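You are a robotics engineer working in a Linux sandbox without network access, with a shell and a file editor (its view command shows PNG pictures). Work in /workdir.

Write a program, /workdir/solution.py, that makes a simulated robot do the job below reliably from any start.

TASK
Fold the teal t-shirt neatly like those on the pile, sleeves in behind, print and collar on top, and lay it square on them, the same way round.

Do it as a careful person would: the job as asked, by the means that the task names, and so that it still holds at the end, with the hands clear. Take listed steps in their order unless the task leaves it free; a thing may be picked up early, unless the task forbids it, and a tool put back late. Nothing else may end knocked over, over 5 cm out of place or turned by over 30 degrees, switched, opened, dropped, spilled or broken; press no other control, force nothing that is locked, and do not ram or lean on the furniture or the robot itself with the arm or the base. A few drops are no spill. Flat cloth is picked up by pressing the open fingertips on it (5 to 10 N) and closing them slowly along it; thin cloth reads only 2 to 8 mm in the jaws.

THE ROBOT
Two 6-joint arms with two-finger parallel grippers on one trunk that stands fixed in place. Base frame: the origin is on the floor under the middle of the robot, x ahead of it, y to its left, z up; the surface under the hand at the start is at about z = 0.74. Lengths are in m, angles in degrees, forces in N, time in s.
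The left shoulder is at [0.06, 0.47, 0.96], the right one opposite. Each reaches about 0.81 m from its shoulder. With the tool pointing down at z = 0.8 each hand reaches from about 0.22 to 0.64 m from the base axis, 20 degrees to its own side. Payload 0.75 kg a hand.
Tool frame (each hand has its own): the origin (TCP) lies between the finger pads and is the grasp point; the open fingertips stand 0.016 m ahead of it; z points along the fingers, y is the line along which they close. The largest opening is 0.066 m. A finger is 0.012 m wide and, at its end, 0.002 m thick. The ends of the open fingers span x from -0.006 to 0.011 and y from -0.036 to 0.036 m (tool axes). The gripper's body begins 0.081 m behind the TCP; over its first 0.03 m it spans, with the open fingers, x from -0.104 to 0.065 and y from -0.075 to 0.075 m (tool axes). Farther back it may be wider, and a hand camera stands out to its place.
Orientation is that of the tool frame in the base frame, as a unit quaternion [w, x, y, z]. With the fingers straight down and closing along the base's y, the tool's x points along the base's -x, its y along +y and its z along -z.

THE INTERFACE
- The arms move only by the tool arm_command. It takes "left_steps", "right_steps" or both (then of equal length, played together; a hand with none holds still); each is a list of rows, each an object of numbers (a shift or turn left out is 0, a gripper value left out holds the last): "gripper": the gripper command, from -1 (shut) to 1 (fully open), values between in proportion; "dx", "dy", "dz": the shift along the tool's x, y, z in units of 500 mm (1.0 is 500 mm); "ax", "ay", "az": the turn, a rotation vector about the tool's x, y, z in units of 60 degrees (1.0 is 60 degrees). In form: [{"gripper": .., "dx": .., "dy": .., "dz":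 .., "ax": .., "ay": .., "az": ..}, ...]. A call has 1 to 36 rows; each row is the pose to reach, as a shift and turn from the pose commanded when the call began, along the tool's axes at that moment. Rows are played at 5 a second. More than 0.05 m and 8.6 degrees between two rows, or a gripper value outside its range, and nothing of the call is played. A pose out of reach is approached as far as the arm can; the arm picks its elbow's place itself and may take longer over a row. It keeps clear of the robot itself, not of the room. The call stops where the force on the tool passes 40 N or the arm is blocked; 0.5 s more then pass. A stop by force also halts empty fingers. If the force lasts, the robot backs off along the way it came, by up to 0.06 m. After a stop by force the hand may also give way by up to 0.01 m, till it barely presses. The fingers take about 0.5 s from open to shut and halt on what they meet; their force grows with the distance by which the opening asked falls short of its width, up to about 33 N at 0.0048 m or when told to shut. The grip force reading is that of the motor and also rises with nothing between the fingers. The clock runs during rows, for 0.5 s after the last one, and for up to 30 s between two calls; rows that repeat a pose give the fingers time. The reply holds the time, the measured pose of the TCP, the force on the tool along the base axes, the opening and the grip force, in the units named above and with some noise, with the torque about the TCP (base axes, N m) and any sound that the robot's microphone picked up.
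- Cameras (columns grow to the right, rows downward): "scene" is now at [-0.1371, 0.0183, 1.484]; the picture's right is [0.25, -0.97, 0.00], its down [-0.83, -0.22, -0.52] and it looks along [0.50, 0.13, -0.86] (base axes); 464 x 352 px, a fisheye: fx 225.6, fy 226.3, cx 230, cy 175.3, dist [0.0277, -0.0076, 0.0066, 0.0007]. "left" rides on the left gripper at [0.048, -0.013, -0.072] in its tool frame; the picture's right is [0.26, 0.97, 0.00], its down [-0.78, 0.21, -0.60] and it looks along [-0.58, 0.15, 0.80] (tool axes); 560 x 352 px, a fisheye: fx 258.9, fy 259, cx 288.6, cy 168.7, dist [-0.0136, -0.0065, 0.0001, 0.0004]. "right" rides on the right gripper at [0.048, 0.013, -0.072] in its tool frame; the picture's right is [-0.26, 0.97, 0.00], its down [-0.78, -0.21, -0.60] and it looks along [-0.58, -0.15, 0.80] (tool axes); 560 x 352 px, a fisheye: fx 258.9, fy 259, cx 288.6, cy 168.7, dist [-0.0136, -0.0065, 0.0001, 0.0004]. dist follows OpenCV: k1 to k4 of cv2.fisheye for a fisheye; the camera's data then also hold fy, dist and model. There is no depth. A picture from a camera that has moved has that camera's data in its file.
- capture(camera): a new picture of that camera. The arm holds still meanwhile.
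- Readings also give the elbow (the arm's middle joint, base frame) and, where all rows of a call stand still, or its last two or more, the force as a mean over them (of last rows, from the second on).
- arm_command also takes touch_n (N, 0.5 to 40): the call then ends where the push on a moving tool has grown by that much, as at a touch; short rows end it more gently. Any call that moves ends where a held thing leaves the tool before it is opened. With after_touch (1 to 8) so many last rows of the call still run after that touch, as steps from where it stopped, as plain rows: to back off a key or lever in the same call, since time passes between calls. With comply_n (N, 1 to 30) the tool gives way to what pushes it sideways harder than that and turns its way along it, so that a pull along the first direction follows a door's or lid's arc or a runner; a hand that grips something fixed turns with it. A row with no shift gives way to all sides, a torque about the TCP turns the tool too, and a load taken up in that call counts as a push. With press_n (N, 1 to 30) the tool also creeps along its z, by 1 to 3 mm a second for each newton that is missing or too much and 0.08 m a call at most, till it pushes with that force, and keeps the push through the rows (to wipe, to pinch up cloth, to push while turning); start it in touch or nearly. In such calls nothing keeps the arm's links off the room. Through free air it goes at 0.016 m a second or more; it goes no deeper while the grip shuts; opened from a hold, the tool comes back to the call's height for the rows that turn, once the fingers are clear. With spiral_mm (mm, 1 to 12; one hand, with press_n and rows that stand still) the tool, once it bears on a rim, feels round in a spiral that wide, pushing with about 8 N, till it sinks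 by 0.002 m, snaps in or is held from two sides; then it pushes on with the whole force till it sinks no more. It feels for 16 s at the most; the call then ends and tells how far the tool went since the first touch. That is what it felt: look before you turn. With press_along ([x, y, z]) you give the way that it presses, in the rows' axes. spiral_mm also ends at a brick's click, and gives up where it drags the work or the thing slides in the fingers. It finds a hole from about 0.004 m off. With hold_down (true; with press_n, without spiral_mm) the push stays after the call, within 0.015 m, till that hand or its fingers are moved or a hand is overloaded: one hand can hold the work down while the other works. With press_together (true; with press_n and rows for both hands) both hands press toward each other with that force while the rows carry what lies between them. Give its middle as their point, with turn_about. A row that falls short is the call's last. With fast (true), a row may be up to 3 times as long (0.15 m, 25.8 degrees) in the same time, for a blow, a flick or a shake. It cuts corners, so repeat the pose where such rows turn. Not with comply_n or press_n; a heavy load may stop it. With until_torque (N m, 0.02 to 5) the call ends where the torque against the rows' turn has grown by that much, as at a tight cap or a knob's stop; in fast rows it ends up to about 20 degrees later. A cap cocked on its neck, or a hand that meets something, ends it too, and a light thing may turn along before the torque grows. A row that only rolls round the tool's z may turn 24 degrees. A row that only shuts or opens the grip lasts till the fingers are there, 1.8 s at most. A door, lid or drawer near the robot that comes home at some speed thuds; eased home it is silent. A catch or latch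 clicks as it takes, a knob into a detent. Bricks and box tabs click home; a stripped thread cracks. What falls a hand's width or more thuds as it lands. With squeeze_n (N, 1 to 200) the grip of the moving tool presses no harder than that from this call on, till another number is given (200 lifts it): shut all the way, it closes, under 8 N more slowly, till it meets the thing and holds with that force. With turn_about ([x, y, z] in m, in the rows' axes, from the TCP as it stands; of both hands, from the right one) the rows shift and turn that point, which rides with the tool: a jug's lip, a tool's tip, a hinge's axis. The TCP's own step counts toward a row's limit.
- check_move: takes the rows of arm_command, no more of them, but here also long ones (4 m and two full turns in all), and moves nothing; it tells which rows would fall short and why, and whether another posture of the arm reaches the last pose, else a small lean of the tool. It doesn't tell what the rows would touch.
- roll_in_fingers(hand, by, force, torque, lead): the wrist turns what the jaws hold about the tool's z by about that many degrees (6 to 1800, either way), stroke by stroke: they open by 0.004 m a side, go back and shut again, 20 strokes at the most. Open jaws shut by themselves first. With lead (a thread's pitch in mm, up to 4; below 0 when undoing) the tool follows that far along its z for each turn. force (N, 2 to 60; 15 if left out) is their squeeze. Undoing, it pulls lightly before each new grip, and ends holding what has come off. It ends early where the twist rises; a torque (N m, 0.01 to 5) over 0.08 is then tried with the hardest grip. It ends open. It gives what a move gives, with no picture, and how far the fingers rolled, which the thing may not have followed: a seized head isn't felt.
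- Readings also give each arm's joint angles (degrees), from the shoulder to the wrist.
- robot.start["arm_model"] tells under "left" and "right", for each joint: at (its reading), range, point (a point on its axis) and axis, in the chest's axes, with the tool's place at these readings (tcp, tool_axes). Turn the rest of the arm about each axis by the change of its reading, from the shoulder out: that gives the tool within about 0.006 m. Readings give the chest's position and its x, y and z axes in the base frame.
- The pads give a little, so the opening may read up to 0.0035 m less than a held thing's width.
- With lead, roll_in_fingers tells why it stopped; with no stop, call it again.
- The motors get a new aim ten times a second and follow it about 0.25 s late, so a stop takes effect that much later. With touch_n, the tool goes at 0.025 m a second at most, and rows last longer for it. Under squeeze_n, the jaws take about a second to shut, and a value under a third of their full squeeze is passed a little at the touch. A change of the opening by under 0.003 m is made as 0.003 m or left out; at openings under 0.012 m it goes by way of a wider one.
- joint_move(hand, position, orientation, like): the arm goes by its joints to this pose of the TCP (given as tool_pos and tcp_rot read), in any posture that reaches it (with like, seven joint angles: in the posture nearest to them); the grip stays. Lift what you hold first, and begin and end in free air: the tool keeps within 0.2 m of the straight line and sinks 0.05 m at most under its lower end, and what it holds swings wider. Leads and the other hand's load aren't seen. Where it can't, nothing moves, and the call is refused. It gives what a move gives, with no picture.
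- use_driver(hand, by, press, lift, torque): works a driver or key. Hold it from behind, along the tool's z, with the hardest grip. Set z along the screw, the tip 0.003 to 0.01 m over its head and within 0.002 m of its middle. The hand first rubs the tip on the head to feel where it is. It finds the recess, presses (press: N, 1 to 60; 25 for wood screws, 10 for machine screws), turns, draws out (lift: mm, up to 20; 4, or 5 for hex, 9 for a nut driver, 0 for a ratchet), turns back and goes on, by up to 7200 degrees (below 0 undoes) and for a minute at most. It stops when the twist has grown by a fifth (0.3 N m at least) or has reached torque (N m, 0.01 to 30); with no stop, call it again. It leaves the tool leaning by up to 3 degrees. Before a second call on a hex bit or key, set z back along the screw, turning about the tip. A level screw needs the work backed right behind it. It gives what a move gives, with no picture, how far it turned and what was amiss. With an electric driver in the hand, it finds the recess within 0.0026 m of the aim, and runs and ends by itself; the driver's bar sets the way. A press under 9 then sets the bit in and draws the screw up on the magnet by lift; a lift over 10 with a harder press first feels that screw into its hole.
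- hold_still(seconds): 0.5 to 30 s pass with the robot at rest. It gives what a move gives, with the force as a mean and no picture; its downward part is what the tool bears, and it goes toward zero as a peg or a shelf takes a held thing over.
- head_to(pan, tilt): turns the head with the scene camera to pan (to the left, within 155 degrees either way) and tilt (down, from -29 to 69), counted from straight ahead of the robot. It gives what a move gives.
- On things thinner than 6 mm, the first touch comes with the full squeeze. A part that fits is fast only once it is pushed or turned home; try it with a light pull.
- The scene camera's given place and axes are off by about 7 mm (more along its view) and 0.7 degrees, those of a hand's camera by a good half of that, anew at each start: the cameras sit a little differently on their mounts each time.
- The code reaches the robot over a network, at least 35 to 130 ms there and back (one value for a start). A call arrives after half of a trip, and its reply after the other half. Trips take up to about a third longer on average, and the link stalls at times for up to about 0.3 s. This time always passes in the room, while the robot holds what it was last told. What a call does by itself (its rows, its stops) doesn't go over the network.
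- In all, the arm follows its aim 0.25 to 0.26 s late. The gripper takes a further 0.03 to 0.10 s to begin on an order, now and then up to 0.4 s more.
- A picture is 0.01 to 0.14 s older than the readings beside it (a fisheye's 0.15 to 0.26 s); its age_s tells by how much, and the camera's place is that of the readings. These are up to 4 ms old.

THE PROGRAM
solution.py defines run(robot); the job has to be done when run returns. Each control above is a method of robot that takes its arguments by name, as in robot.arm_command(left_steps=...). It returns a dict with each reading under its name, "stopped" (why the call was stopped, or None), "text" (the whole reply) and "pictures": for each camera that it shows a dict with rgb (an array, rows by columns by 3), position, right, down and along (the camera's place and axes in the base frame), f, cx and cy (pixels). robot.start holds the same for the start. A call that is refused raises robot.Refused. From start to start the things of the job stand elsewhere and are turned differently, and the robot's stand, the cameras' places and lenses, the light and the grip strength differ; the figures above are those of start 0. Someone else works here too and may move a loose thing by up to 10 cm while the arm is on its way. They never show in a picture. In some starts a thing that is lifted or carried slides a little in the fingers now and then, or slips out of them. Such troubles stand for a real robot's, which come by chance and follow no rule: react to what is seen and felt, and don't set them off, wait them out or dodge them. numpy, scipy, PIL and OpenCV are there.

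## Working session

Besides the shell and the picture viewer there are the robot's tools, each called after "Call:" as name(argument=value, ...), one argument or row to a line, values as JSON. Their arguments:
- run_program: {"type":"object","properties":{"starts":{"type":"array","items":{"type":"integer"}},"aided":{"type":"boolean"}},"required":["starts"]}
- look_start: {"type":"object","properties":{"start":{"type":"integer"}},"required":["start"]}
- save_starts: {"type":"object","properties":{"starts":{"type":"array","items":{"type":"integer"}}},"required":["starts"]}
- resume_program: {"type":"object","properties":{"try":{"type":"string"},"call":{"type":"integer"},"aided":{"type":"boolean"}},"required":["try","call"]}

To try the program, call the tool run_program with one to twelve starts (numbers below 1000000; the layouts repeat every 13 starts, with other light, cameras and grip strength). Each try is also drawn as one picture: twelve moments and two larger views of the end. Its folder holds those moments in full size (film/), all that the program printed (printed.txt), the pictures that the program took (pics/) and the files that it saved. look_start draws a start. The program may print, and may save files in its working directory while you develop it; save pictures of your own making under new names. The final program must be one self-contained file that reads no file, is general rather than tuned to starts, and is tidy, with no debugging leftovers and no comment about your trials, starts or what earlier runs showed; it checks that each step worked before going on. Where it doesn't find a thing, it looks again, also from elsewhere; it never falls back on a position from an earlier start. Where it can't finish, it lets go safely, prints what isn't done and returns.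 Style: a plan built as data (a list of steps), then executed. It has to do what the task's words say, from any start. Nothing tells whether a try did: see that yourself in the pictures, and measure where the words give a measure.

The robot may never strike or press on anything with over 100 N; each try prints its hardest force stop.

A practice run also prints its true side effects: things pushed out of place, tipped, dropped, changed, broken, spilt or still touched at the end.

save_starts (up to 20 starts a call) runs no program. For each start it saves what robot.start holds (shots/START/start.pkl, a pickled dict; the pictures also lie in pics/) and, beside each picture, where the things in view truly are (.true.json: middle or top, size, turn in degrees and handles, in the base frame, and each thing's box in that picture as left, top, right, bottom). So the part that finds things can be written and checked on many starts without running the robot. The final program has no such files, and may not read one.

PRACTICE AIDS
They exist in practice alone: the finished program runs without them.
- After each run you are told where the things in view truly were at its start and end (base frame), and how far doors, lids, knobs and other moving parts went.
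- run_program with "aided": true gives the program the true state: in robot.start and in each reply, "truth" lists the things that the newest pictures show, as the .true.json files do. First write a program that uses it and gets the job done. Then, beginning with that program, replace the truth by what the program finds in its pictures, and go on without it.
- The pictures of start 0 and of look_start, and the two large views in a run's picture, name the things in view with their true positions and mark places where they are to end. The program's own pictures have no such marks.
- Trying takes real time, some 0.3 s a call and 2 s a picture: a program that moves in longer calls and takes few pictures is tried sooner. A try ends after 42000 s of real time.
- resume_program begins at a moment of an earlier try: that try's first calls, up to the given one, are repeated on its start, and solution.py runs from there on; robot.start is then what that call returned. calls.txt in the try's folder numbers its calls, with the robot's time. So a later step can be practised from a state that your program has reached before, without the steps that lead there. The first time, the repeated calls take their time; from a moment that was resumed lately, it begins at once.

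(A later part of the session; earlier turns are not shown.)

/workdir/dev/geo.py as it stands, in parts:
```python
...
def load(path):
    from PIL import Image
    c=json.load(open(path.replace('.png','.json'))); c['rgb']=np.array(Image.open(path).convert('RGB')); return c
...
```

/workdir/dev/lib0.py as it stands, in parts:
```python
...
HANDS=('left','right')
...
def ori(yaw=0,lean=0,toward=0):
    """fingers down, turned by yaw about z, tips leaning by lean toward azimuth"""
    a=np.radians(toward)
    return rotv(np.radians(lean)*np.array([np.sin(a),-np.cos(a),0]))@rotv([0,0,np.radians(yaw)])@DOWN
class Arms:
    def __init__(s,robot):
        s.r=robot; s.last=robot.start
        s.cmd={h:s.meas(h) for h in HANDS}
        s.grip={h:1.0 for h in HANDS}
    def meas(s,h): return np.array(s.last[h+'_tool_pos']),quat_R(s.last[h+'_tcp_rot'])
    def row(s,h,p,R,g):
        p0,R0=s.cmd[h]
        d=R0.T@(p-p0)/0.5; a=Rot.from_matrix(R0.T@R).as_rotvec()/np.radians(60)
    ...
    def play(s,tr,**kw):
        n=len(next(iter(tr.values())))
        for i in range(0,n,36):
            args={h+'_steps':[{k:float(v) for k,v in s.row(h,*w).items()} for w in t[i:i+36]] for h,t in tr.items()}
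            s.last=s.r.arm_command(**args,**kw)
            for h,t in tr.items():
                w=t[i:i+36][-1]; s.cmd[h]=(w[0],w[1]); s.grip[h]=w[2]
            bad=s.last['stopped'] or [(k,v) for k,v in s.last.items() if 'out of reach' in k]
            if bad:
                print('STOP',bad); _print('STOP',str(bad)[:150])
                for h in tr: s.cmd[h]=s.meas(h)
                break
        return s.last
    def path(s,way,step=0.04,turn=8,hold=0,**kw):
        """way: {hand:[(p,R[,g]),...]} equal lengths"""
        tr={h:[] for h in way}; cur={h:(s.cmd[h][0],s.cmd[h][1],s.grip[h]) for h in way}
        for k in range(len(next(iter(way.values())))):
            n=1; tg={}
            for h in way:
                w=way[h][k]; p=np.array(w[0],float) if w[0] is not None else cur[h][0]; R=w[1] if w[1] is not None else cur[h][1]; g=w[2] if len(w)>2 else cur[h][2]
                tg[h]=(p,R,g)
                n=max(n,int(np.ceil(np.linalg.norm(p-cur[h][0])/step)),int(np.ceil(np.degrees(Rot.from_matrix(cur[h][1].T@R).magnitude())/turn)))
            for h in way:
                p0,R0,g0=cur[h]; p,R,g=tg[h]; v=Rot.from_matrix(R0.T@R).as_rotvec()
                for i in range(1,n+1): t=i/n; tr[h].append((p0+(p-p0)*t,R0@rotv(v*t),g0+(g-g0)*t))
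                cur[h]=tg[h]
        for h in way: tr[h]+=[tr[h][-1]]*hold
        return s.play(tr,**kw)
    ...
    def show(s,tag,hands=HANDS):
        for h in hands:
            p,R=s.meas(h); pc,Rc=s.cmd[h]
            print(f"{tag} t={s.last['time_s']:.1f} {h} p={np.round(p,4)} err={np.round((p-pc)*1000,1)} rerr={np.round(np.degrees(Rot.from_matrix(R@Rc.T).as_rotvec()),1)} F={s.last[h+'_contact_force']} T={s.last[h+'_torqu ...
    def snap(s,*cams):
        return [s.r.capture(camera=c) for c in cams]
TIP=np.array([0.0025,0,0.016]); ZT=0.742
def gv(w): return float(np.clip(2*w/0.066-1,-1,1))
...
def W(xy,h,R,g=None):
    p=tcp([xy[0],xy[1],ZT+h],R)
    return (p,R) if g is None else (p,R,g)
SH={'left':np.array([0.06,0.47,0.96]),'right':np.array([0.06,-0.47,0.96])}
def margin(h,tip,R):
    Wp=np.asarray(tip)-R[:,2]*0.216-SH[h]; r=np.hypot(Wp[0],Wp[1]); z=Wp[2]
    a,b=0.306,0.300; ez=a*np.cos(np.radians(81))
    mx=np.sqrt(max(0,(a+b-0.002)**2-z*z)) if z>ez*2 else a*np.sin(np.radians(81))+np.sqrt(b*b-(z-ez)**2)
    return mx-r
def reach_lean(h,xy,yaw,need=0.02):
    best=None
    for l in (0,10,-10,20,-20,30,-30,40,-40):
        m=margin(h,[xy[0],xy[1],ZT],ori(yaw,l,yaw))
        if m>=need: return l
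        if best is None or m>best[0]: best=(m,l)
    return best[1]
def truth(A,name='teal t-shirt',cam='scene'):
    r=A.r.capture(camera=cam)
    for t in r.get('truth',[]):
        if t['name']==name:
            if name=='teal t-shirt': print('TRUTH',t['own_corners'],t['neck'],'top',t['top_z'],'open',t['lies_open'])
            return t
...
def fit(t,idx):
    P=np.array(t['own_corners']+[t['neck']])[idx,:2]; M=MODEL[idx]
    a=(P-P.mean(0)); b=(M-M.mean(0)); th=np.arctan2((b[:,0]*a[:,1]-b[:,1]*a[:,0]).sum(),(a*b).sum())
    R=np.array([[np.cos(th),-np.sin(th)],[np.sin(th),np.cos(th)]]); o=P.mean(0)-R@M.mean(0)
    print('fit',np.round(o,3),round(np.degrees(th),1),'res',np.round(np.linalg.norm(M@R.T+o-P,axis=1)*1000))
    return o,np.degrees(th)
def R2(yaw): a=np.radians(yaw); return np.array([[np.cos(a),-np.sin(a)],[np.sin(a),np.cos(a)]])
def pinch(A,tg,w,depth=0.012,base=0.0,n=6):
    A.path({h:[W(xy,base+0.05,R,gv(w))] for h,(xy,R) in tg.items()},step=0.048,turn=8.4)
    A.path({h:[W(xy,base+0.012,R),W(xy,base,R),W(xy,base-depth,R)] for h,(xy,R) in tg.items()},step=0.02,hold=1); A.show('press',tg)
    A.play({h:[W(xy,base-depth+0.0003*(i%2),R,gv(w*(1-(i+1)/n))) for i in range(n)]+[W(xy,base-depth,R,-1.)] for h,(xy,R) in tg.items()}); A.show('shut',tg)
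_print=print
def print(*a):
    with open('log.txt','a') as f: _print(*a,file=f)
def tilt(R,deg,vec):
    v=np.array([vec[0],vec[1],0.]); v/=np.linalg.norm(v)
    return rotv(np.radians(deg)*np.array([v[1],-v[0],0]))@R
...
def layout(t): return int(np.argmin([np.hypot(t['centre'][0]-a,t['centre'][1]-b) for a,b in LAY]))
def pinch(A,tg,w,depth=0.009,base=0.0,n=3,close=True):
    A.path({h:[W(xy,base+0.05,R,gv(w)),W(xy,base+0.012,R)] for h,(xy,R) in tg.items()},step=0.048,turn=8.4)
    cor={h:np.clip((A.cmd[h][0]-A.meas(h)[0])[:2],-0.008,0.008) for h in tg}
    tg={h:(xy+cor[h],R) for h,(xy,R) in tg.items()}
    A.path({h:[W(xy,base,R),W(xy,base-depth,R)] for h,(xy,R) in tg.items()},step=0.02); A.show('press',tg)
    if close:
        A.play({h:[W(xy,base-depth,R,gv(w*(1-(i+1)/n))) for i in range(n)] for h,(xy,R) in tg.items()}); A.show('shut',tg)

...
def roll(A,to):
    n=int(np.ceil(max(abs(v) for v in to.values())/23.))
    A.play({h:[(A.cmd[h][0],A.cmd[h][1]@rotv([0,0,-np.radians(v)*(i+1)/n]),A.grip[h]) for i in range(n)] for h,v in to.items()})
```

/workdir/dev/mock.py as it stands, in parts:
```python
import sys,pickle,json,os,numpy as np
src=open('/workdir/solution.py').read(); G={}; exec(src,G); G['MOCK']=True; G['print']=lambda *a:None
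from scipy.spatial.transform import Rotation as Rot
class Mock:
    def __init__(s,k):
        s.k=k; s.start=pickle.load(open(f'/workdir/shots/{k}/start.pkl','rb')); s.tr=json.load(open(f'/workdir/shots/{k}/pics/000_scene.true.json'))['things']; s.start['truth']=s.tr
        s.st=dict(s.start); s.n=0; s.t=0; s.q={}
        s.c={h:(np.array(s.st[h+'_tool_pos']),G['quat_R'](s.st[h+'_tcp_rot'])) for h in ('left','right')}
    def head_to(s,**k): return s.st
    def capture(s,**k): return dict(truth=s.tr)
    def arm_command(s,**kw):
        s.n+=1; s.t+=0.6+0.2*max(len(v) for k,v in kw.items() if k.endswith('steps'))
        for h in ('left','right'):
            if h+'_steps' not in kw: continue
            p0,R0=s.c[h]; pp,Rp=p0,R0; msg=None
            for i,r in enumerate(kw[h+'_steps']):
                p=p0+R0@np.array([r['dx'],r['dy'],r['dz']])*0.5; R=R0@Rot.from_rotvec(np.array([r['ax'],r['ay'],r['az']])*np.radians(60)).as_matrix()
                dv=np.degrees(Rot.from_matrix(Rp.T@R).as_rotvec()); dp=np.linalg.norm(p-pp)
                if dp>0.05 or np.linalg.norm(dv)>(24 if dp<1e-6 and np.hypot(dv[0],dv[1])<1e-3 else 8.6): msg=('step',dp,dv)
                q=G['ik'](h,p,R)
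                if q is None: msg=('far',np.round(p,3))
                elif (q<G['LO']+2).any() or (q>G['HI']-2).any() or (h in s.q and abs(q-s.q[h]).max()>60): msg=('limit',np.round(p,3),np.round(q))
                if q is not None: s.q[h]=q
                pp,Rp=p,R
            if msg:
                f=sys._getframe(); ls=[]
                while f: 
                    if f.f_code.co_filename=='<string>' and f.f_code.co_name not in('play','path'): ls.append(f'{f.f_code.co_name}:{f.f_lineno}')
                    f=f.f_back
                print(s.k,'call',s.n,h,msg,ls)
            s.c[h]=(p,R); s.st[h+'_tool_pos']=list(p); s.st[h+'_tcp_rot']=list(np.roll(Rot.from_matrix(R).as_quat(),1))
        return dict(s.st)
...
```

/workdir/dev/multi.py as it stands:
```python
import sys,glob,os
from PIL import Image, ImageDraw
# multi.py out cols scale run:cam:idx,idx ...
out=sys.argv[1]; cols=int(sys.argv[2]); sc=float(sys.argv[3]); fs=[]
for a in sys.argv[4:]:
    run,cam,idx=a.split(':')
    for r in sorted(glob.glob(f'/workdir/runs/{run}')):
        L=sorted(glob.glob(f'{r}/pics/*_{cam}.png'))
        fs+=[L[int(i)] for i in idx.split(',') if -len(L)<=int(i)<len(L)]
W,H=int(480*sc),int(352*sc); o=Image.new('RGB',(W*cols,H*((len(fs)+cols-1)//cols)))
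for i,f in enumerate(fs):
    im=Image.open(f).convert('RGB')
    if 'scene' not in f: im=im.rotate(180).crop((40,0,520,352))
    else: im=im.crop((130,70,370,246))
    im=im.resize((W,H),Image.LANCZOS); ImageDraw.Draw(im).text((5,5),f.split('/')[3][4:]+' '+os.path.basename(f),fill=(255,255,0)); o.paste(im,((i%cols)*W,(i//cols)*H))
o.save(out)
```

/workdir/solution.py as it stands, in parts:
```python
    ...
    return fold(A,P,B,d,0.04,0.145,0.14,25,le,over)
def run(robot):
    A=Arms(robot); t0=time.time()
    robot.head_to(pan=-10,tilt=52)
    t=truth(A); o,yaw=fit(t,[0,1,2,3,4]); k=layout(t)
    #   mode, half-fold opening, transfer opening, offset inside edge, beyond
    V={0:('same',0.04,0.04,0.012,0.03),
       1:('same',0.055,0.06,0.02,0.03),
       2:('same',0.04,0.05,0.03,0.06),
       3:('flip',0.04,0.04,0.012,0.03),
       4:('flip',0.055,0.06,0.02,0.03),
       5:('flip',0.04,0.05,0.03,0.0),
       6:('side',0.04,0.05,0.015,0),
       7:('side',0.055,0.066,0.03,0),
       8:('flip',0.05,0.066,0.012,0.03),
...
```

```bash
cd /workdir; cat shots/0/pics/000_scene.true.json | head -c 3000; python3 -c "
import json
for k in range(13):
    T=json.load(open(f'shots/{k}/pics/000_scene.true.json'))['things']
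    s=[t for t in T if t['name']=='teal t-shirt'][0]; p=[t for t in T if t['name'].startswith('folded') and t['centre'][2]>0.78]
    print(k,s['centre'],s.get('yaw'),[(q['centre'],q['yaw']+90) for q in p])
"
```

```text
{"time_s": 0.0, "things": [{"name": "teal t-shirt", "centre": [0.423, 0.035, 0.742], "corners": [[0.567, -0.171, 0.743], [0.476, 0.281, 0.743], [0.192, 0.142, 0.742], [0.252, -0.153, 0.742]], "top_z": 0.749, "own_corners": [[0.192, 0.142, 0.742], [0.252, -0.153, 0.742], [0.567, -0.171, 0.743], [0.476, 0.281, 0.743]], "lies_open": 1.0, "neck": [0.599, 0.071, 0.742], "box": [205, 121, 311, 203]}, {"name": "folded teal t-shirt", "centre": [0.344, -0.401, 0.791], "size": [0.18, 0.199, 0.02], "yaw": -78.0, "tilt": 0, "foot_top_z": [0.781, 0.801], "box": [339, 168, 385, 214]}, {"name": "folded teal t-shirt", "centre": [0.343, -0.392, 0.77], "size": [0.18, 0.199, 0.02], "yaw": -76.0, "tilt": 0, "foot_top_z": [0.758, 0.783], "box": [336, 174, 380, 216]}, {"name": "folded teal t-shirt", "centre": [0.34, -0.399, 0.75], "size": [0.18, 0.199, 0.02], "yaw": -79.0, "tilt": 0, "foot_top_z": [0.737, 0.762], "box": [335, 181, 379, 219]}]}0 [0.423, 0.035, 0.742] None [([0.344, -0.401, 0.791], 12.0)]
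1 [0.453, 0.061, 0.742] None [([0.348, -0.386, 0.791], 6.0)]
2 [0.423, 0.016, 0.742] None [([0.357, -0.362, 0.791], 11.0)]
3 [0.474, -0.041, 0.742] None [([0.453, -0.484, 0.791], -22.0)]
4 [0.495, -0.087, 0.742] None [([0.367, -0.467, 0.791], -12.0)]
5 [0.484, 0.015, 0.742] None [([0.38, -0.409, 0.791], 30.0)]
6 [0.426, -0.061, 0.742] None [([0.365, -0.437, 0.791], -20.0)]
7 [0.441, -0.047, 0.742] None [([0.346, -0.446, 0.791], 18.0)]
8 [0.433, -0.077, 0.742] None [([0.363, -0.419, 0.791], 19.0)]
9 [0.433, -0.076, 0.742] None [([0.321, -0.411, 0.791], 4.0)]
10 [0.428, 0.04, 0.742] None [([0.351, -0.337, 0.791], -24.0)]
11 [0.502, -0.089, 0.742] None []
12 [0.401, 0.07, 0.742] None [([0.337, -0.327, 0.791], 18.0)]
```

View /workdir/runs/006_start2/film.png

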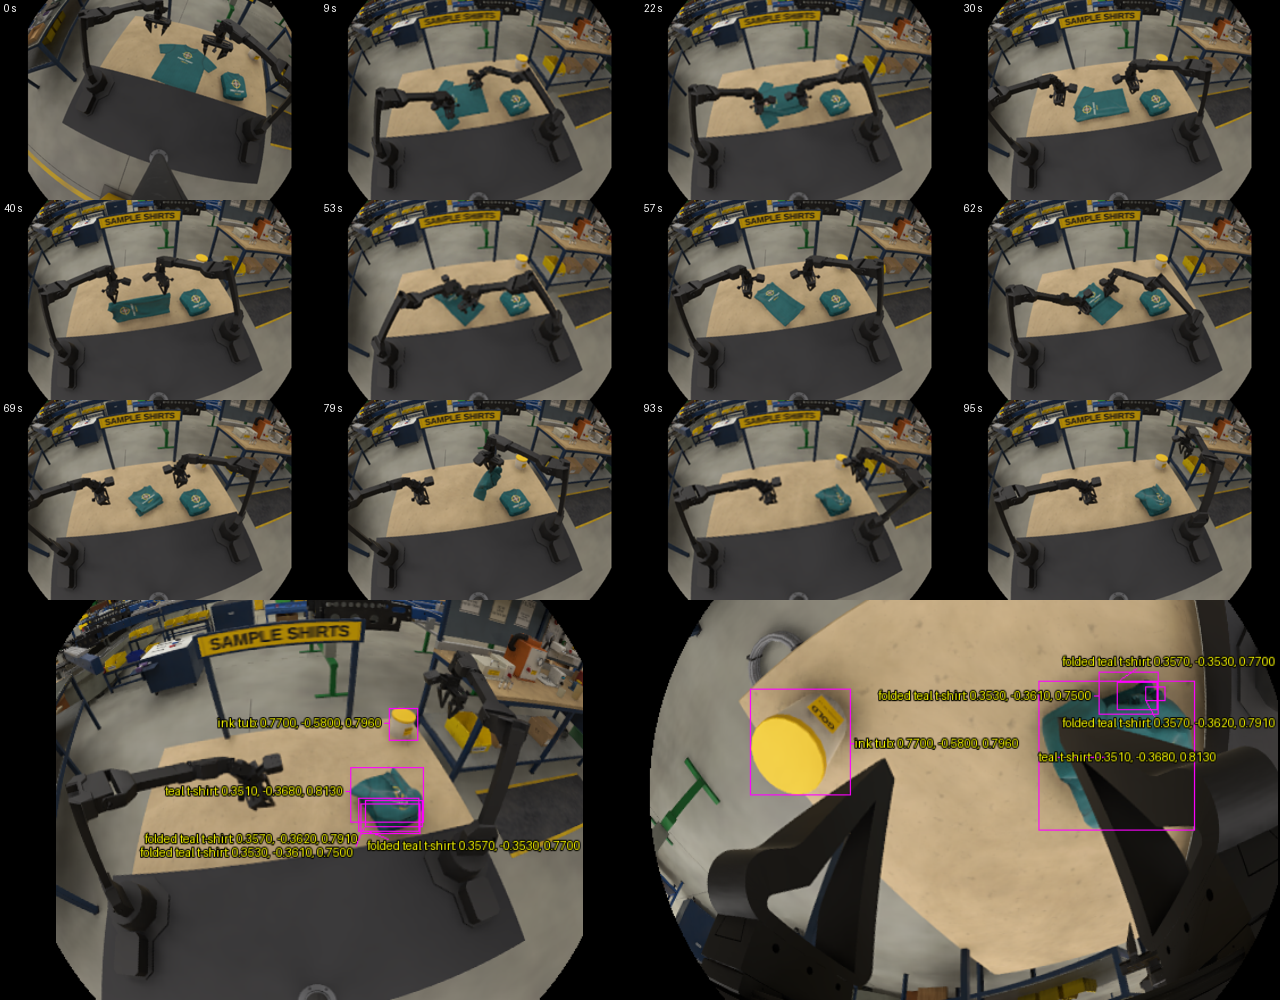

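```bash
cd /workdir/dev; python3 multi.py t.png 4 0.8 006_start2:left:1,2,3,4,5,6 006_start2:right:3,4 006_start6:left:1,2,3,4
```

```text
(no output)
```

View /workdir/dev/t.png

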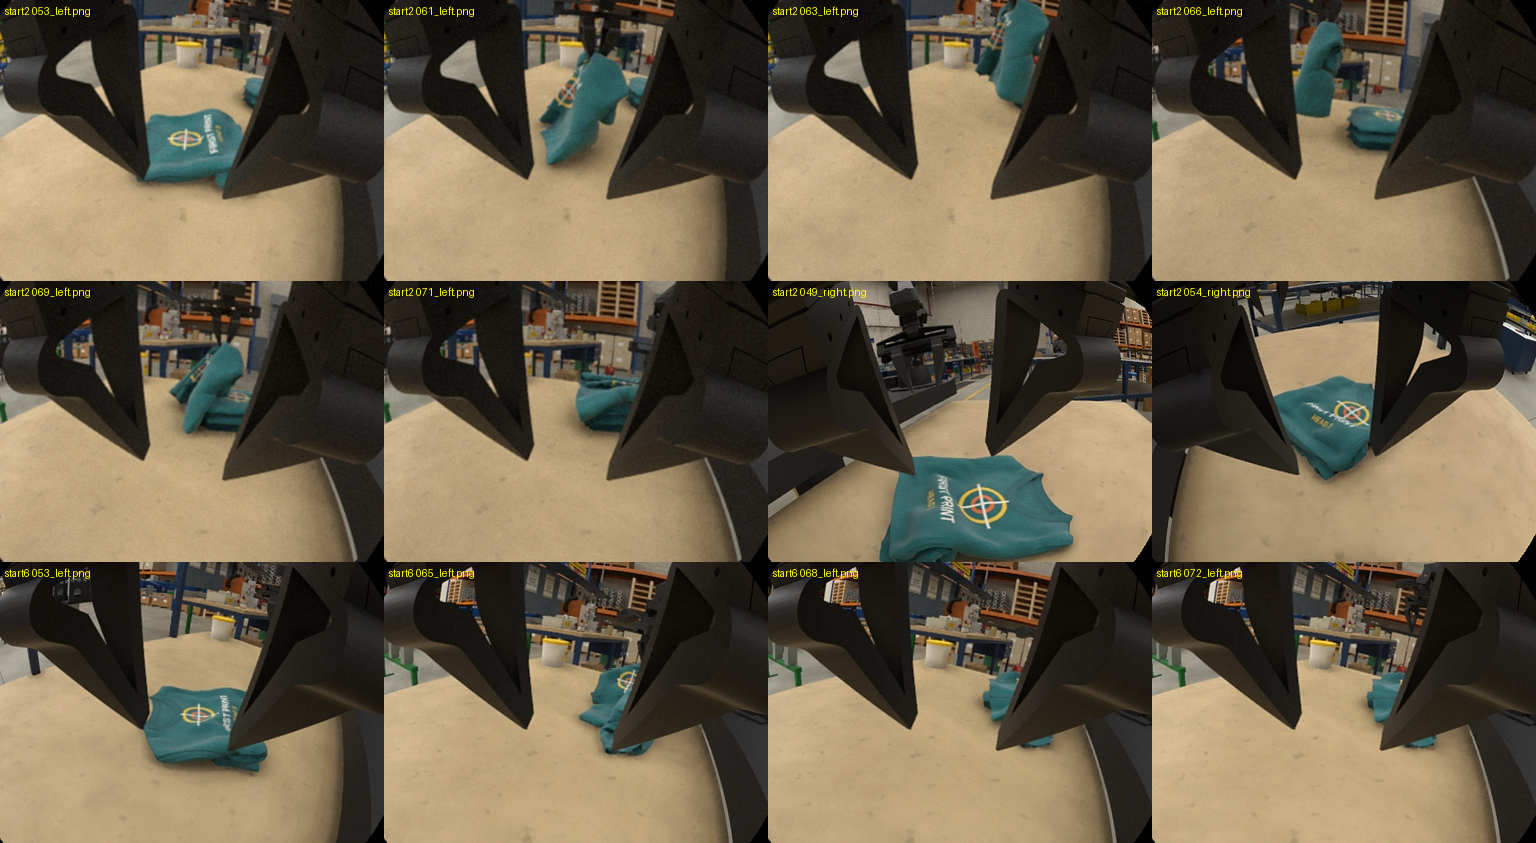

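```bash
cd /workdir; python3 - <<'E'
s=open('dev/lib0.py').read()
s=s.replace("""                print('STOP',bad); _print('STOP',str(bad)[:150])
                for h in tr: s.cmd[h]=s.meas(h)
                break""","""                print('STOP',bad)
                for h in tr: s.cmd[h]=s.meas(h)
                s.nstop+=1
                if s.nstop>1: raise Stop(str(bad)[-130:])
                _print('stop',round(s.last['time_s']),str(bad)[-110:])
                break""").replace("s.r=robot; s.last=robot.start","s.r=robot; s.last=robot.start; s.nstop=0").replace("class Arms:","class Stop(Exception): pass\nclass Arms:")
s+='''
def run(robot):
    try: main(robot)
    except Stop as e: _print('ABORT',e)
    except robot.Refused as e: _print('REFUSED',str(e)[:150])
'''
open('dev/lib0.py','w').write(s)
m=open('dev/mock.py').read()
if 'Refused' not in m: m=m.replace("class Mock:\n","class Mock:\n    class Refused(Exception): pass\n")
open('dev/mock.py','w').write(m)
E
cat > dev/e6.py <<'E'
MOCK=False
def seen(A,idx,expect):
    t=truth(A)
    return expect if MOCK else fit(t,idx)
def az(a): return np.array([np.cos(np.radians(a)),np.sin(np.radians(a))])
def slide(A,o,yaw,G,c1,yaw1,Y,bulge,w=0.04,lean=True):
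    C=np.array([0.195,0]); c0=o+R2(yaw)@C
    def at(h,c,y,e=0): return c+R2(y)@((G[h]-C)*(1+e))
    L0={h:reach_lean(h,at(h,c0,yaw),yaw,0.015)*lean for h in HANDS}; L1={h:reach_lean(h,at(h,c1,yaw1,0.06),yaw1,0.015)*lean for h in HANDS}; print(L0,L1)
    pinch(A,{h:(at(h,c0,yaw),ori(yaw+Y[h],L0[h],yaw)) for h in HANDS},w,close=False,depth=0.007)
    way={h:[] for h in HANDS}
    for s in np.linspace(0,1,int(abs(yaw1-yaw)/7)+2)[1:]:
        y=yaw+(yaw1-yaw)*s; c=c0+(c1-c0)*s+np.sin(np.pi*s)*np.array(bulge)
        for h in HANDS: way[h].append(W(at(h,c,y,0.03+0.03*s),-0.005,ori(y+Y[h],L0[h]+(L1[h]-L0[h])*s,y)))
    A.path(way); A.show('turned')
    A.path({h:[W(at(h,c1,yaw1,0.06),0.05,ori(yaw1+Y[h],L1[h],yaw1))] for h in HANDS},step=0.03)
def fold(A,P,B,d,w,H,S,lean_top,lean_end,over,shift=np.zeros(2),base=0.0):
    pinch(A,{h:(P[h],B[h]) for h in HANDS},w,n=1,base=base)
    u=P['left']-P['right']; u/=np.linalg.norm(u); T={'left':u*0.002,'right':-u*0.002}
    A.path({h:[W(P[h]+T[h]-d*0.01,0.03,B[h]),W(P[h]+T[h]-d*S+shift,H+0.012,tilt(B[h],lean_top,-d))] for h in HANDS},step=0.03); A.show('top')
    if base: truth(A)
    P={h:P[h]+shift for h in HANDS}; E={h:tilt(B[h],lean_end,-d) for h in HANDS}
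    A.path({h:[W(P[h]+T[h]+d*(-S+(S+over)*0.5),H*0.62,tilt(B[h],lean_top,-d)),W(P[h]+T[h]+d*over,0.008+base*2,E[h])] for h in HANDS},step=0.025); A.show('down')
    edge=np.mean([(A.meas(h)[0]+A.meas(h)[1]@TIP)[:2] for h in HANDS],0)
    A.path({h:[W(P[h]+d*over,0.008+base*2,E[h],gv(0.018+base*2)),W(P[h]+d*(over+0.01),0.05+base*2,E[h]),W(P[h]+(u*0.08 if h=='left' else -u*0.05),0.14,B[h],gv(w))] for h in HANDS},step=0.04)
    return edge
def side_fold(A,o,yaw,side,v,over,le):
    R=R2(yaw); d=R@np.array([0,side])
    P={'left':o+R@[0.335,v*side],'right':o+R@[0.035,v*side]}; Y={'left':-180,'right':0}
    B={h:ori(yaw+Y[h],reach_lean(h,P[h]+d*over*(side<0),yaw,0.01),yaw) for h in HANDS}
    return fold(A,P,B,d,0.04,0.155,0.14,25,le,over)
def main(robot):
    A=Arms(robot); t0=time.time()
    robot.head_to(pan=-10,tilt=52)
    t=truth(A); o,yaw=fit(t,[0,1,2,3,4]); k=layout(t)
    #   flip, grip, way, opening, inside, beyond
    V={0:(1,'mid','hang',0.05,0.005,0.02),
       1:(1,'mid','hang',0.066,0.012,0.04),
       2:(0,'mid','hang',0.05,0.005,0.02),
       3:(1,'mid','hang',0.04,0.008,0.0),
       4:(1,'corner','hang',0.06,0.015,0.02),
       5:(0,'corner',0.085,0.06,0.015,0),
       6:(0,'corner',0.11,0.05,0.015,0),
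       7:(0,'corner',0.15,0.06,0.02,0),
       8:(0,'mid',0.12,0.05,0.005,0),
       9:(1,'corner','hang',0.05,0.015,0.0),
       10:(0,'corner','hang',0.06,0.015,0.0),
       12:(0,'mid',0.16,0.06,0.01,0)}[k]
    print('variant',k,V); flip,grip,way,w3,inside,beyond=V
    slide(A,o,yaw,{'left':np.array([0.26,0.125]),'right':np.array([0.10,-0.09])},np.array([0.46,0.02]),93,{'left':0,'right':0},[0.02,0.04])
    A.path({h:[W([0.38,0.27 if h=='left' else -0.2],0.14,ori(90))] for h in HANDS},step=0.045); roll(A,{'left':-180})
    o,yaw=seen(A,[0,1,2,3,4],(np.array([0.46,-0.175]),90))
    side_fold(A,o,yaw,1,0.078,0.06,20)
    o,yaw=seen(A,[1,2,4],(np.array([0.40,-0.175]),90))
    side_fold(A,o,yaw,-1,0.082,0.04,0)
    def strip(expect):
        t=truth(A)
        if MOCK: return expect
        c=np.array(t['own_corners'])[:,:2]; hem=(c[0]+c[1])/2; u=np.array(t['neck'][:2])-hem; u/=np.linalg.norm(u)
        return np.array(t['neck'][:2])-u*0.385,np.degrees(np.arctan2(u[1],u[0]))
    o,yaw=strip((np.array([0.43,-0.175]),90))
    roll(A,{'left':90,'right':90})
    slide(A,o,yaw,{'left':np.array([0.305,0.045]),'right':np.array([0.07,-0.045])},np.array([0.425,0.045]),15,{'left':-90,'right':90},[0.0,0.0],lean=False)
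    A.path({h:[W([0.42,0.22 if h=='left' else -0.16],0.14,ori(-75 if h=='left' else 105))] for h in HANDS},step=0.045)
    o,yaw=strip((np.array([0.425,0.045])-az(15)*0.195,15))
    pile=[x for x in robot.capture(camera='scene').get('truth',[])+robot.start.get('truth',[]) if x['name'].startswith('folded') and x['centre'][2]>0.78]
    pile=pile[0] if pile else dict(centre=[0.517,-0.494],yaw=-90)
    pc=np.array(pile['centre'][:2]); py=pile['yaw']+90; pu,pv=R2(py).T; print('PILE',pc[0],pc[1],py)
    u,v=R2(yaw).T; mid=o+u*0.18
    P={'left':mid+v*0.063,'right':mid-v*0.063}; B={'left':ori(yaw-90,35,yaw-90),'right':ori(yaw+90,35,yaw+90)}
    d=u if flip else -u
    shift=np.array([0.0 if flip else 0.03,-0.05-mid[1]])
    edge=fold(A,P,B,d,0.04,0.21 if flip else 0.18,0.15 if flip else 0.13,10,5,0.07,shift,base=0.003)+d*0.012
    if MOCK: edge=mid+shift+d*0.082
    A.path({'left':[W([0.36,0.2],0.16,ori(-70,20,-70))],'right':[W(edge-d*0.1-v*0.17,0.2,ori(yaw+90,0,90))]},step=0.048,turn=8.4)
    truth(A); A.snap('right')
    look=W([0.36,0.05],0.13,ori(-80,30,-80))
    gq=0 if grip=='mid' else 42
    if way!='hang':
        c=edge-d*0.1; c1=pc+pu*0.235+pv*(0.2 if grip=='corner' else 0)
        pinch(A,{'right':(c,ori(yaw+90))},0.066,close=False,base=0.003,depth=0.007)
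        pts=[W(c1,-0.003,ori(py+90))]
        if grip=='mid': pts.insert(0,W(pc+pu*0.225+pv*0.17,-0.003,ori(py+90)))
        A.path({'right':pts+[W(c1,0.1,ori(py+90))]},step=0.025,turn=5); A.show('pre')
        u,v,d,yaw=pu,pv,-pu,py; edge=c1-pu*0.1; truth(A)
    inw=R2(-gq if flip else gq)@(-d); ty=np.degrees(np.arctan2(inw[1],inw[0]))+(-90 if flip else 90); ty=(ty+90)%360-90
    Q=edge-v*(0.088 if gq else 0)+inw*inside
    back=R2(gq)@pu; s1=pc-pu*0.1-pv*(0.088 if gq else 0)+back*0.012; L=0.26 if gq else 0.2
    B=ori(ty); E=ori(py+90+gq)
    pinch(A,{'right':(Q,B)},w3,n=2,base=0.003); A.snap('right')
    if way=='hang':
        A.path({'right':[W(Q,0.04,B),W(Q+inw*L*0.4,L*0.75,B)]},step=0.025); A.snap('left'); A.show('half')
        s0=s1+back*(L+beyond)
        A.path({'right':[W(Q+inw*L*0.5-v*0.05,L+0.07,B)]},step=0.025); A.snap('left')
        A.path({'left':[look]*2,'right':[W(s0,L+0.08,E),W(s0,0.06+L-0.025,E)]},step=0.03,turn=6); A.show('over')
        A.snap('left'); truth(A)
        A.path({'right':[W((s0+s1)/2,0.06+L*0.55,E)]},step=0.02); A.snap('left')
    else:
        A.path({'left':[look]*2,'right':[W(Q,0.04,B),W(Q+back*0.0,way,B)]},step=0.02); A.snap('left'); A.show('half')
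        A.path({'right':[W(Q+(s1-Q)*0.33,way,E)]},step=0.02); A.snap('left')
        A.path({'right':[W(Q+(s1-Q)*0.66,way*0.7+0.025,E)]},step=0.02); A.snap('left'); truth(A)
    A.path({'right':[W(s1,0.06+0.015,E)]},step=0.02)
    A.show('laid'); A.snap('left')
    A.path({'right':[W(s1,0.06+0.015,E,gv(0.03)),W(s1-back*0.01,0.06+0.08,E),W(pc-pv*0.16,0.3,ori(py+90),1.)]},step=0.04); A.snap('left','right'); truth(A)
E
cat dev/lib0.py dev/e6.py > solution.py; python3 dev/mock.py 0 1 2 3 4 5 6 7 8 9 10 12 2>&1 | cut -c1-200
```

```text
0 call 32 right ('far', array([ 0.484, -0.028,  0.773])) ['pinch:107', 'main:220', 'run:128']
0 call 33 right ('far', array([ 0.484, -0.028,  0.752])) ['pinch:110', 'main:220', 'run:128']
0 call 34 right ('far', array([ 0.484, -0.028,  0.752])) ['pinch:112', 'main:220', 'run:128']
0 call 35 right ('far', array([ 0.471, -0.031,  0.816])) ['main:222', 'run:128']
0 time 72; 1 call 32 right ('far', array([ 0.477, -0.029,  0.773])) ['pinch:107', 'main:220', 'run:128']
1 call 33 right ('far', array([ 0.477, -0.029,  0.752])) ['pinch:110', 'main:220', 'run:128']
1 call 34 right ('far', array([ 0.477, -0.029,  0.752])) ['pinch:112', 'main:220', 'run:128']
1 call 35 right ('far', array([ 0.477, -0.029,  0.798])) ['main:222', 'run:128']
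1 time 73; 2 call 28 right ('far', array([ 0.582, -0.087,  0.948])) ['fold:150', 'main:203', 'run:128']
2 call 36 right ('far', array([ 0.475, -0.09 ,  1.028])) ['main:224', 'run:128']
2 call 37 right ('far', array([ 0.476, -0.117,  1.029])) ['main:225', 'run:128']
2 time 72; 3 call 32 right ('far', array([ 0.481, -0.028,  0.773])) ['pinch:107', 'main:220', 'run:128']
3 call 33 right ('far', array([ 0.481, -0.028,  0.752])) ['pinch:110', 'main:220', 'run:128']
3 call 34 right ('far', array([ 0.481, -0.028,  0.752])) ['pinch:112', 'main:220', 'run:128']
3 call 35 right ('far', array([ 0.481, -0.028,  0.798])) ['main:222', 'run:128']
3 time 74; 4 time 74; 5 call 28 right ('far', array([ 0.582, -0.087,  0.948])) ['fold:150', 'main:203', 'run:128']
5 call 42 right ('limit', array([ 0.336, -0.533,  0.898]), array([ -13.,   -5.,  129.,    0.,   56., -175.])) ['main:234', 'run:128']
5 time 76; 6 call 28 right ('far', array([ 0.582, -0.087,  0.948])) ['fold:150', 'main:203', 'run:128']
6 call 34 right ('far', array([ 0.655, -0.327,  0.858])) ['main:214', 'run:128']
6 time 77; 7 call 28 right ('far', array([ 0.582, -0.087,  0.948])) ['fold:150', 'main:203', 'run:128']
7 time 75; 8 call 28 right ('far', array([ 0.582, -0.087,  0.948])) ['fold:150', 'main:203', 'run:128']
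8 time 75; 9 time 74; 10 call 28 right ('far', array([ 0.582, -0.087,  0.948])) ['fold:150', 'main:203', 'run:128']
10 call 36 right ('far', array([ 0.474, -0.082,  1.088])) ['main:224', 'run:128']
10 call 37 right ('far', array([ 0.477, -0.171,  1.092])) ['main:225', 'run:128']
10 time 72; 12 call 28 right ('far', array([ 0.582, -0.087,  0.948])) ['fold:150', 'main:203', 'run:128']
12 time 75; 
```

```bash
cd /workdir; python3 - <<'E'
s=open('dev/lib0.py').read()
s=s.replace("                tg[h]=(p,R,g)\n","                p,R=within(h,p,R); tg[h]=(p,R,g)\n")
s+='''
def within(h,p,R,need=0.008):
    tip=p+R@TIP
    for l in range(0,45):
        Q=tilt(R,l,(tip-R[:,2]*0.216-SH[h])[:2])
        if margin(h,tip,Q)>=need: break
    if l: print('within',h,np.round(tip,3),l)
    return tip-Q@TIP,Q
'''
open('dev/lib0.py','w').write(s)
s=open('dev/e6.py').read()
s=s.replace("shift=np.array([0.0 if flip else 0.03,-0.05-mid[1]])","shift=np.array([-0.02 if flip else 0.0,(-0.1 if flip else -0.06)-mid[1]])")
s=s.replace("    B=ori(ty); E=ori(py+90+gq)\n","    B=ori(ty); E=ori(py+90+gq)\n    if gq and not flip: roll(A,{'right':-140}); B=ori(ty-180); E=ori(py-90+gq)\n")
open('dev/e6.py','w').write(s)
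E
cat dev/lib0.py dev/e6.py > solution.py; python3 dev/mock.py 0 1 2 3 4 5 6 7 8 9 10 12 2>&1 | cut -c1-200; sed -i "s/G\['print'\]=lambda \*a:None/G['print']=(print if os.environ.get('V') else lambda *a:None)/" dev/mock.py; V=1 python3 dev/mock.py 0 2 5 2>&1 | grep within
```

```text
0 time 72; 1 time 73; 2 time 72; 3 time 74; 4 time 74; 5 time 79; 6 time 80; 7 time 79; 8 time 75; 9 time 74; 10 time 76; 12 time 75; 
```

Call:
run_program(
  starts=[0,1,2,3,4,5,6,7,8,9,10,12],
  aided=true,
)

```text
start 0: the program ran to its end; ended at 97 s after 60 calls; force stops 0; side effects: none; picture: runs/007_start0/film.png
truly, at the start (base frame, m): teal t-shirt middle [0.423, 0.035, 0.742], its own corners (two of the hem, then the upper outer ends) [[0.192, 0.142, 0.742], [0.252, -0.153, 0.742], [0.567, -0.171, 0.743], [0.476, 0.281, 0.743]], the middle of its top edge [0.599, 0.071, 0.742], 100% lying open; folded teal t-shirt middle [0.344, -0.401, 0.791], turned -78.0 degrees; folded teal t-shirt middle [0.343, -0.392, 0.77], turned -76.0 degrees; folded teal t-shirt middle [0.34, -0.399, 0.75], turned -79.0 degrees
truly, at the end (base frame, m): teal t-shirt middle [0.372, -0.356, 0.8], its own corners (two of the hem, then the upper outer ends) [[0.415, -0.214, 0.75], [0.428, -0.319, 0.744], [0.475, -0.403, 0.747], [0.312, -0.436, 0.81]], the middle of its top edge [0.298, -0.483, 0.803], 36% lying open; folded teal t-shirt middle [0.344, -0.401, 0.791], turned -78.0 degrees; folded teal t-shirt middle [0.343, -0.392, 0.77], turned -76.0 degrees; folded teal t-shirt middle [0.34, -0.399, 0.75], turned -79.0 degrees

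start 1: the program ran to its end; ended at 96 s after 60 calls; force stops 0; side effects: none; picture: runs/007_start1/film.png
truly, at the start (base frame, m): teal t-shirt middle [0.453, 0.061, 0.742], its own corners (two of the hem, then the upper outer ends) [[0.244, 0.206, 0.742], [0.252, -0.095, 0.742], [0.56, -0.166, 0.743], [0.547, 0.294, 0.743]], the middle of its top edge [0.633, 0.066, 0.742], 100% lying open; folded teal t-shirt middle [0.348, -0.386, 0.791], turned -84.0 degrees; folded teal t-shirt middle [0.348, -0.378, 0.77], turned -83.0 degrees; folded teal t-shirt middle [0.344, -0.385, 0.75], turned -86.0 degrees
truly, at the end (base frame, m): teal t-shirt middle [0.338, -0.392, 0.818], its own corners (two of the hem, then the upper outer ends) [[0.407, -0.301, 0.806], [0.404, -0.434, 0.806], [0.378, -0.349, 0.806], [0.454, -0.364, 0.791]], the middle of its top edge [0.399, -0.339, 0.806], 26% lying open; folded teal t-shirt middle [0.348, -0.386, 0.791], turned -84.0 degrees; folded teal t-shirt middle [0.348, -0.378, 0.77], turned -83.0 degrees; folded teal t-shirt middle [0.344, -0.385, 0.75], turned -86.0 degrees

start 2: the program ran to its end; ended at 94 s after 60 calls; force stops 0; side effects: none; picture: runs/007_start2/film.png
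truly, at the start (base frame, m): teal t-shirt middle [0.423, 0.016, 0.742], its own corners (two of the hem, then the upper outer ends) [[0.241, 0.195, 0.742], [0.198, -0.103, 0.742], [0.49, -0.226, 0.743], [0.556, 0.23, 0.743]], the middle of its top edge [0.601, -0.01, 0.742], 100% lying open; folded teal t-shirt middle [0.357, -0.362, 0.791], turned -79.0 degrees; folded teal t-shirt middle [0.357, -0.353, 0.77], turned -77.0 degrees; folded teal t-shirt middle [0.353, -0.361, 0.75], turned -80.0 degrees
truly, at the end (base frame, m): teal t-shirt middle [0.356, -0.356, 0.812], its own corners (two of the hem, then the upper outer ends) [[0.43, -0.303, 0.802], [0.411, -0.4, 0.812], [0.426, -0.346, 0.822], [0.409, -0.248, 0.741]], the middle of its top edge [0.455, -0.365, 0.81], 31% lying open; folded teal t-shirt middle [0.357, -0.362, 0.791], turned -79.0 degrees; folded teal t-shirt middle [0.357, -0.353, 0.77], turned -77.0 degrees; folded teal t-shirt middle [0.353, -0.361, 0.75], turned -80.0 degrees

start 3: the program ran to its end; ended at 92 s after 60 calls; force stops 0; side effects: none; picture: runs/007_start3/film.png
truly, at the start (base frame, m): teal t-shirt middle [0.474, -0.041, 0.742], its own corners (two of the hem, then the upper outer ends) [[0.274, 0.117, 0.742], [0.263, -0.184, 0.742], [0.566, -0.275, 0.743], [0.583, 0.185, 0.743]], the middle of its top edge [0.654, -0.048, 0.742], 100% lying open; folded teal t-shirt middle [0.453, -0.484, 0.791], turned -112.0 degrees; folded teal t-shirt middle [0.453, -0.48, 0.77], turned -111.0 degrees; folded teal t-shirt middle [0.445, -0.484, 0.75], turned -114.0 degrees
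truly, at the end (base frame, m): teal t-shirt middle [0.461, -0.486, 0.82], its own corners (two of the hem, then the upper outer ends) [[0.536, -0.455, 0.802], [0.453, -0.541, 0.818], [0.526, -0.494, 0.808], [0.563, -0.52, 0.788]], the middle of its top edge [0.531, -0.469, 0.806], 26% lying open; folded teal t-shirt middle [0.453, -0.484, 0.791], turned -112.0 degrees; folded teal t-shirt middle [0.453, -0.48, 0.77], turned -111.0 degrees; folded teal t-shirt middle [0.445, -0.484, 0.75], turned -114.0 degrees

start 4: the program ran to its end; ended at 100 s after 60 calls; force stops 0; side effects: none; picture: runs/007_start4/film.png
truly, at the start (base frame, m): teal t-shirt middle [0.495, -0.087, 0.742], its own corners (two of the hem, then the upper outer ends) [[0.26, 0.011, 0.742], [0.332, -0.282, 0.742], [0.648, -0.286, 0.743], [0.538, 0.161, 0.743]], the middle of its top edge [0.67, -0.044, 0.742], 100% lying open; folded teal t-shirt middle [0.367, -0.467, 0.791], turned -102.0 degrees; folded teal t-shirt middle [0.368, -0.462, 0.77], turned -101.0 degrees; folded teal t-shirt middle [0.36, -0.467, 0.75], turned -104.0 degrees
truly, at the end (base frame, m): teal t-shirt middle [0.355, -0.444, 0.808], its own corners (two of the hem, then the upper outer ends) [[0.464, -0.401, 0.79], [0.393, -0.51, 0.81], [0.394, -0.424, 0.822], [0.44, -0.344, 0.742]], the middle of its top edge [0.455, -0.445, 0.805], 32% lying open; folded teal t-shirt middle [0.367, -0.467, 0.791], turned -102.0 degrees; folded teal t-shirt middle [0.367, -0.462, 0.77], turned -101.0 degrees; folded teal t-shirt middle [0.36, -0.467, 0.75], turned -104.0 degrees

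start 5: the program ran to its end; ended at 100 s after 63 calls; force stops 0; side effects: none; picture: runs/007_start5/film.png
truly, at the start (base frame, m): teal t-shirt middle [0.484, 0.015, 0.742], its own corners (two of the hem, then the upper outer ends) [[0.344, 0.227, 0.742], [0.24, -0.056, 0.743], [0.5, -0.236, 0.743], [0.658, 0.197, 0.743]], the middle of its top edge [0.654, -0.047, 0.742], 100% lying open; folded teal t-shirt middle [0.38, -0.409, 0.791], turned -60.0 degrees; folded teal t-shirt middle [0.376, -0.408, 0.77], turned -59.0 degrees; folded teal t-shirt middle [0.375, -0.414, 0.75], turned -61.0 degrees
truly, at the end (base frame, m): teal t-shirt middle [0.356, -0.407, 0.808], its own corners (two of the hem, then the upper outer ends) [[0.381, -0.299, 0.785], [0.43, -0.407, 0.811], [0.4, -0.381, 0.811], [0.39, -0.346, 0.807]], the middle of its top edge [0.459, -0.377, 0.8], 35% lying open; folded teal t-shirt middle [0.371, -0.432, 0.791], turned -61.0 degrees; folded teal t-shirt middle [0.376, -0.408, 0.77], turned -59.0 degrees; folded teal t-shirt middle [0.375, -0.414, 0.75], turned -61.0 degrees

start 6: the program ran to its end; ended at 94 s after 63 calls; force stops 0; side effects: none; picture: runs/007_start6/film.png
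truly, at the start (base frame, m): teal t-shirt middle [0.426, -0.061, 0.742], its own corners (two of the hem, then the upper outer ends) [[0.225, 0.095, 0.742], [0.216, -0.206, 0.742], [0.52, -0.294, 0.743], [0.534, 0.166, 0.743]], the middle of its top edge [0.606, -0.067, 0.742], 100% lying open; folded teal t-shirt middle [0.365, -0.437, 0.791], turned -110.0 degrees; folded teal t-shirt middle [0.365, -0.433, 0.77], turned -109.0 degrees; folded teal t-shirt middle [0.357, -0.437, 0.75], turned -111.0 degrees
truly, at the end (base frame, m): teal t-shirt middle [0.341, -0.426, 0.809], its own corners (two of the hem, then the upper outer ends) [[0.436, -0.351, 0.771], [0.385, -0.518, 0.808], [0.401, -0.439, 0.807], [0.418, -0.394, 0.808]], the middle of its top edge [0.446, -0.457, 0.803], 35% lying open; folded teal t-shirt middle [0.35, -0.445, 0.791], turned -107.0 degrees; folded teal t-shirt middle [0.365, -0.433, 0.77], turned -109.0 degrees; folded teal t-shirt middle [0.357, -0.437, 0.75], turned -111.0 degrees

start 7: the program ran to its end; ended at 93 s after 63 calls; force stops 0; side effects: none; picture: runs/007_start7/film.png
truly, at the start (base frame, m): teal t-shirt middle [0.441, -0.047, 0.742], its own corners (two of the hem, then the upper outer ends) [[0.215, 0.069, 0.742], [0.262, -0.228, 0.742], [0.577, -0.259, 0.743], [0.504, 0.196, 0.743]], the middle of its top edge [0.619, -0.019, 0.742], 100% lying open; folded teal t-shirt middle [0.346, -0.446, 0.791], turned -72.0 degrees; folded teal t-shirt middle [0.344, -0.437, 0.77], turned -71.0 degrees; folded teal t-shirt middle [0.341, -0.445, 0.75], turned -73.0 degrees
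truly, at the end (base frame, m): teal t-shirt middle [0.336, -0.431, 0.803], its own corners (two of the hem, then the upper outer ends) [[0.378, -0.32, 0.745], [0.42, -0.457, 0.812], [0.394, -0.434, 0.818], [0.369, -0.295, 0.741]], the middle of its top edge [0.43, -0.425, 0.802], 39% lying open; folded teal t-shirt middle [0.344, -0.437, 0.77], turned -71.0 degrees; folded teal t-shirt middle [0.341, -0.445, 0.75], turned -73.0 degrees

start 8: the program ran to its end; ended at 93 s after 62 calls; force stops 0; side effects: none; picture: runs/007_start8/film.png
truly, at the start (base frame, m): teal t-shirt middle [0.433, -0.077, 0.742], its own corners (two of the hem, then the upper outer ends) [[0.211, 0.048, 0.742], [0.247, -0.251, 0.742], [0.561, -0.293, 0.743], [0.505, 0.164, 0.743]], the middle of its top edge [0.612, -0.055, 0.742], 100% lying open; folded teal t-shirt middle [0.363, -0.419, 0.791], turned -71.0 degrees; folded teal t-shirt middle [0.361, -0.41, 0.77], turned -70.0 degrees; folded teal t-shirt middle [0.358, -0.418, 0.75], turned -72.0 degrees
truly, at the end (base frame, m): teal t-shirt middle [0.357, -0.415, 0.814], its own corners (two of the hem, then the upper outer ends) [[0.41, -0.369, 0.809], [0.436, -0.449, 0.809], [0.432, -0.388, 0.808], [0.42, -0.38, 0.808]], the middle of its top edge [0.462, -0.391, 0.81], 30% lying open; folded teal t-shirt middle [0.341, -0.427, 0.791], turned -70.0 degrees; folded teal t-shirt middle [0.361, -0.41, 0.77], turned -70.0 degrees; folded teal t-shirt middle [0.358, -0.418, 0.75], turned -73.0 degrees

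start 9: the program ran to its end; ended at 99 s after 60 calls; force stops 0; side effects: none; picture: runs/007_start9/film.png
truly, at the start (base frame, m): teal t-shirt middle [0.433, -0.076, 0.742], its own corners (two of the hem, then the upper outer ends) [[0.212, 0.051, 0.742], [0.246, -0.249, 0.742], [0.559, -0.293, 0.743], [0.507, 0.165, 0.743]], the middle of its top edge [0.612, -0.055, 0.742], 100% lying open; folded teal t-shirt middle [0.321, -0.411, 0.791], turned -86.0 degrees; folded teal t-shirt middle [0.321, -0.403, 0.77], turned -84.0 degrees; folded teal t-shirt middle [0.316, -0.411, 0.75], turned -87.0 degrees
truly, at the end (base frame, m): teal t-shirt middle [0.301, -0.393, 0.808], its own corners (two of the hem, then the upper outer ends) [[0.373, -0.318, 0.81], [0.361, -0.426, 0.811], [0.322, -0.343, 0.82], [0.337, -0.272, 0.741]], the middle of its top edge [0.391, -0.353, 0.803], 31% lying open; folded teal t-shirt middle [0.32, -0.411, 0.791], turned -86.0 degrees; folded teal t-shirt middle [0.321, -0.403, 0.77], turned -84.0 degrees; folded teal t-shirt middle [0.316, -0.411, 0.75], turned -87.0 degrees

start 10: the program ran to its end; ended at 90 s after 61 calls; force stops 0; side effects: none; picture: runs/007_start10/film.png
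truly, at the start (base frame, m): teal t-shirt middle [0.428, 0.04, 0.742], its own corners (two of the hem, then the upper outer ends) [[0.189, 0.127, 0.742], [0.275, -0.162, 0.742], [0.591, -0.152, 0.743], [0.46, 0.29, 0.743]], the middle of its top edge [0.601, 0.092, 0.742], 100% lying open; folded teal t-shirt middle [0.351, -0.337, 0.791], turned -114.0 degrees; folded teal t-shirt middle [0.35, -0.333, 0.77], turned -113.0 degrees; folded teal t-shirt middle [0.342, -0.337, 0.75], turned -116.0 degrees
truly, at the end (base frame, m): teal t-shirt middle [0.339, -0.307, 0.812], its own corners (two of the hem, then the upper outer ends) [[0.422, -0.264, 0.744], [0.339, -0.373, 0.802], [0.374, -0.318, 0.82], [0.408, -0.218, 0.741]], the middle of its top edge [0.412, -0.343, 0.803], 30% lying open; folded teal t-shirt middle [0.351, -0.337, 0.791], turned -114.0 degrees; folded teal t-shirt middle [0.35, -0.333, 0.77], turned -113.0 degrees; folded teal t-shirt middle [0.342, -0.337, 0.75], turned -116.0 degrees

start 12: the program ran to its end; ended at 94 s after 62 calls; force stops 0; side effects: none; picture: runs/007_start12/film.png
truly, at the start (base frame, m): teal t-shirt middle [0.401, 0.07, 0.742], its own corners (two of the hem, then the upper outer ends) [[0.198, 0.224, 0.742], [0.194, -0.077, 0.742], [0.498, -0.162, 0.743], [0.505, 0.298, 0.743]], the middle of its top edge [0.581, 0.067, 0.742], 100% lying open; folded teal t-shirt middle [0.337, -0.327, 0.791], turned -72.0 degrees; folded teal t-shirt middle [0.335, -0.318, 0.77], turned -71.0 degrees; folded teal t-shirt middle [0.332, -0.326, 0.75], turned -73.0 degrees
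truly, at the end (base frame, m): teal t-shirt middle [0.32, -0.34, 0.816], its own corners (two of the hem, then the upper outer ends) [[0.385, -0.256, 0.806], [0.394, -0.42, 0.797], [0.391, -0.341, 0.811], [0.391, -0.329, 0.803]], the middle of its top edge [0.423, -0.338, 0.809], 30% lying open; folded teal t-shirt middle [0.334, -0.329, 0.791], turned -71.0 degrees; folded teal t-shirt middle [0.333, -0.32, 0.77], turned -70.0 degrees; folded teal t-shirt middle [0.33, -0.327, 0.75], turned -73.0 degrees
```

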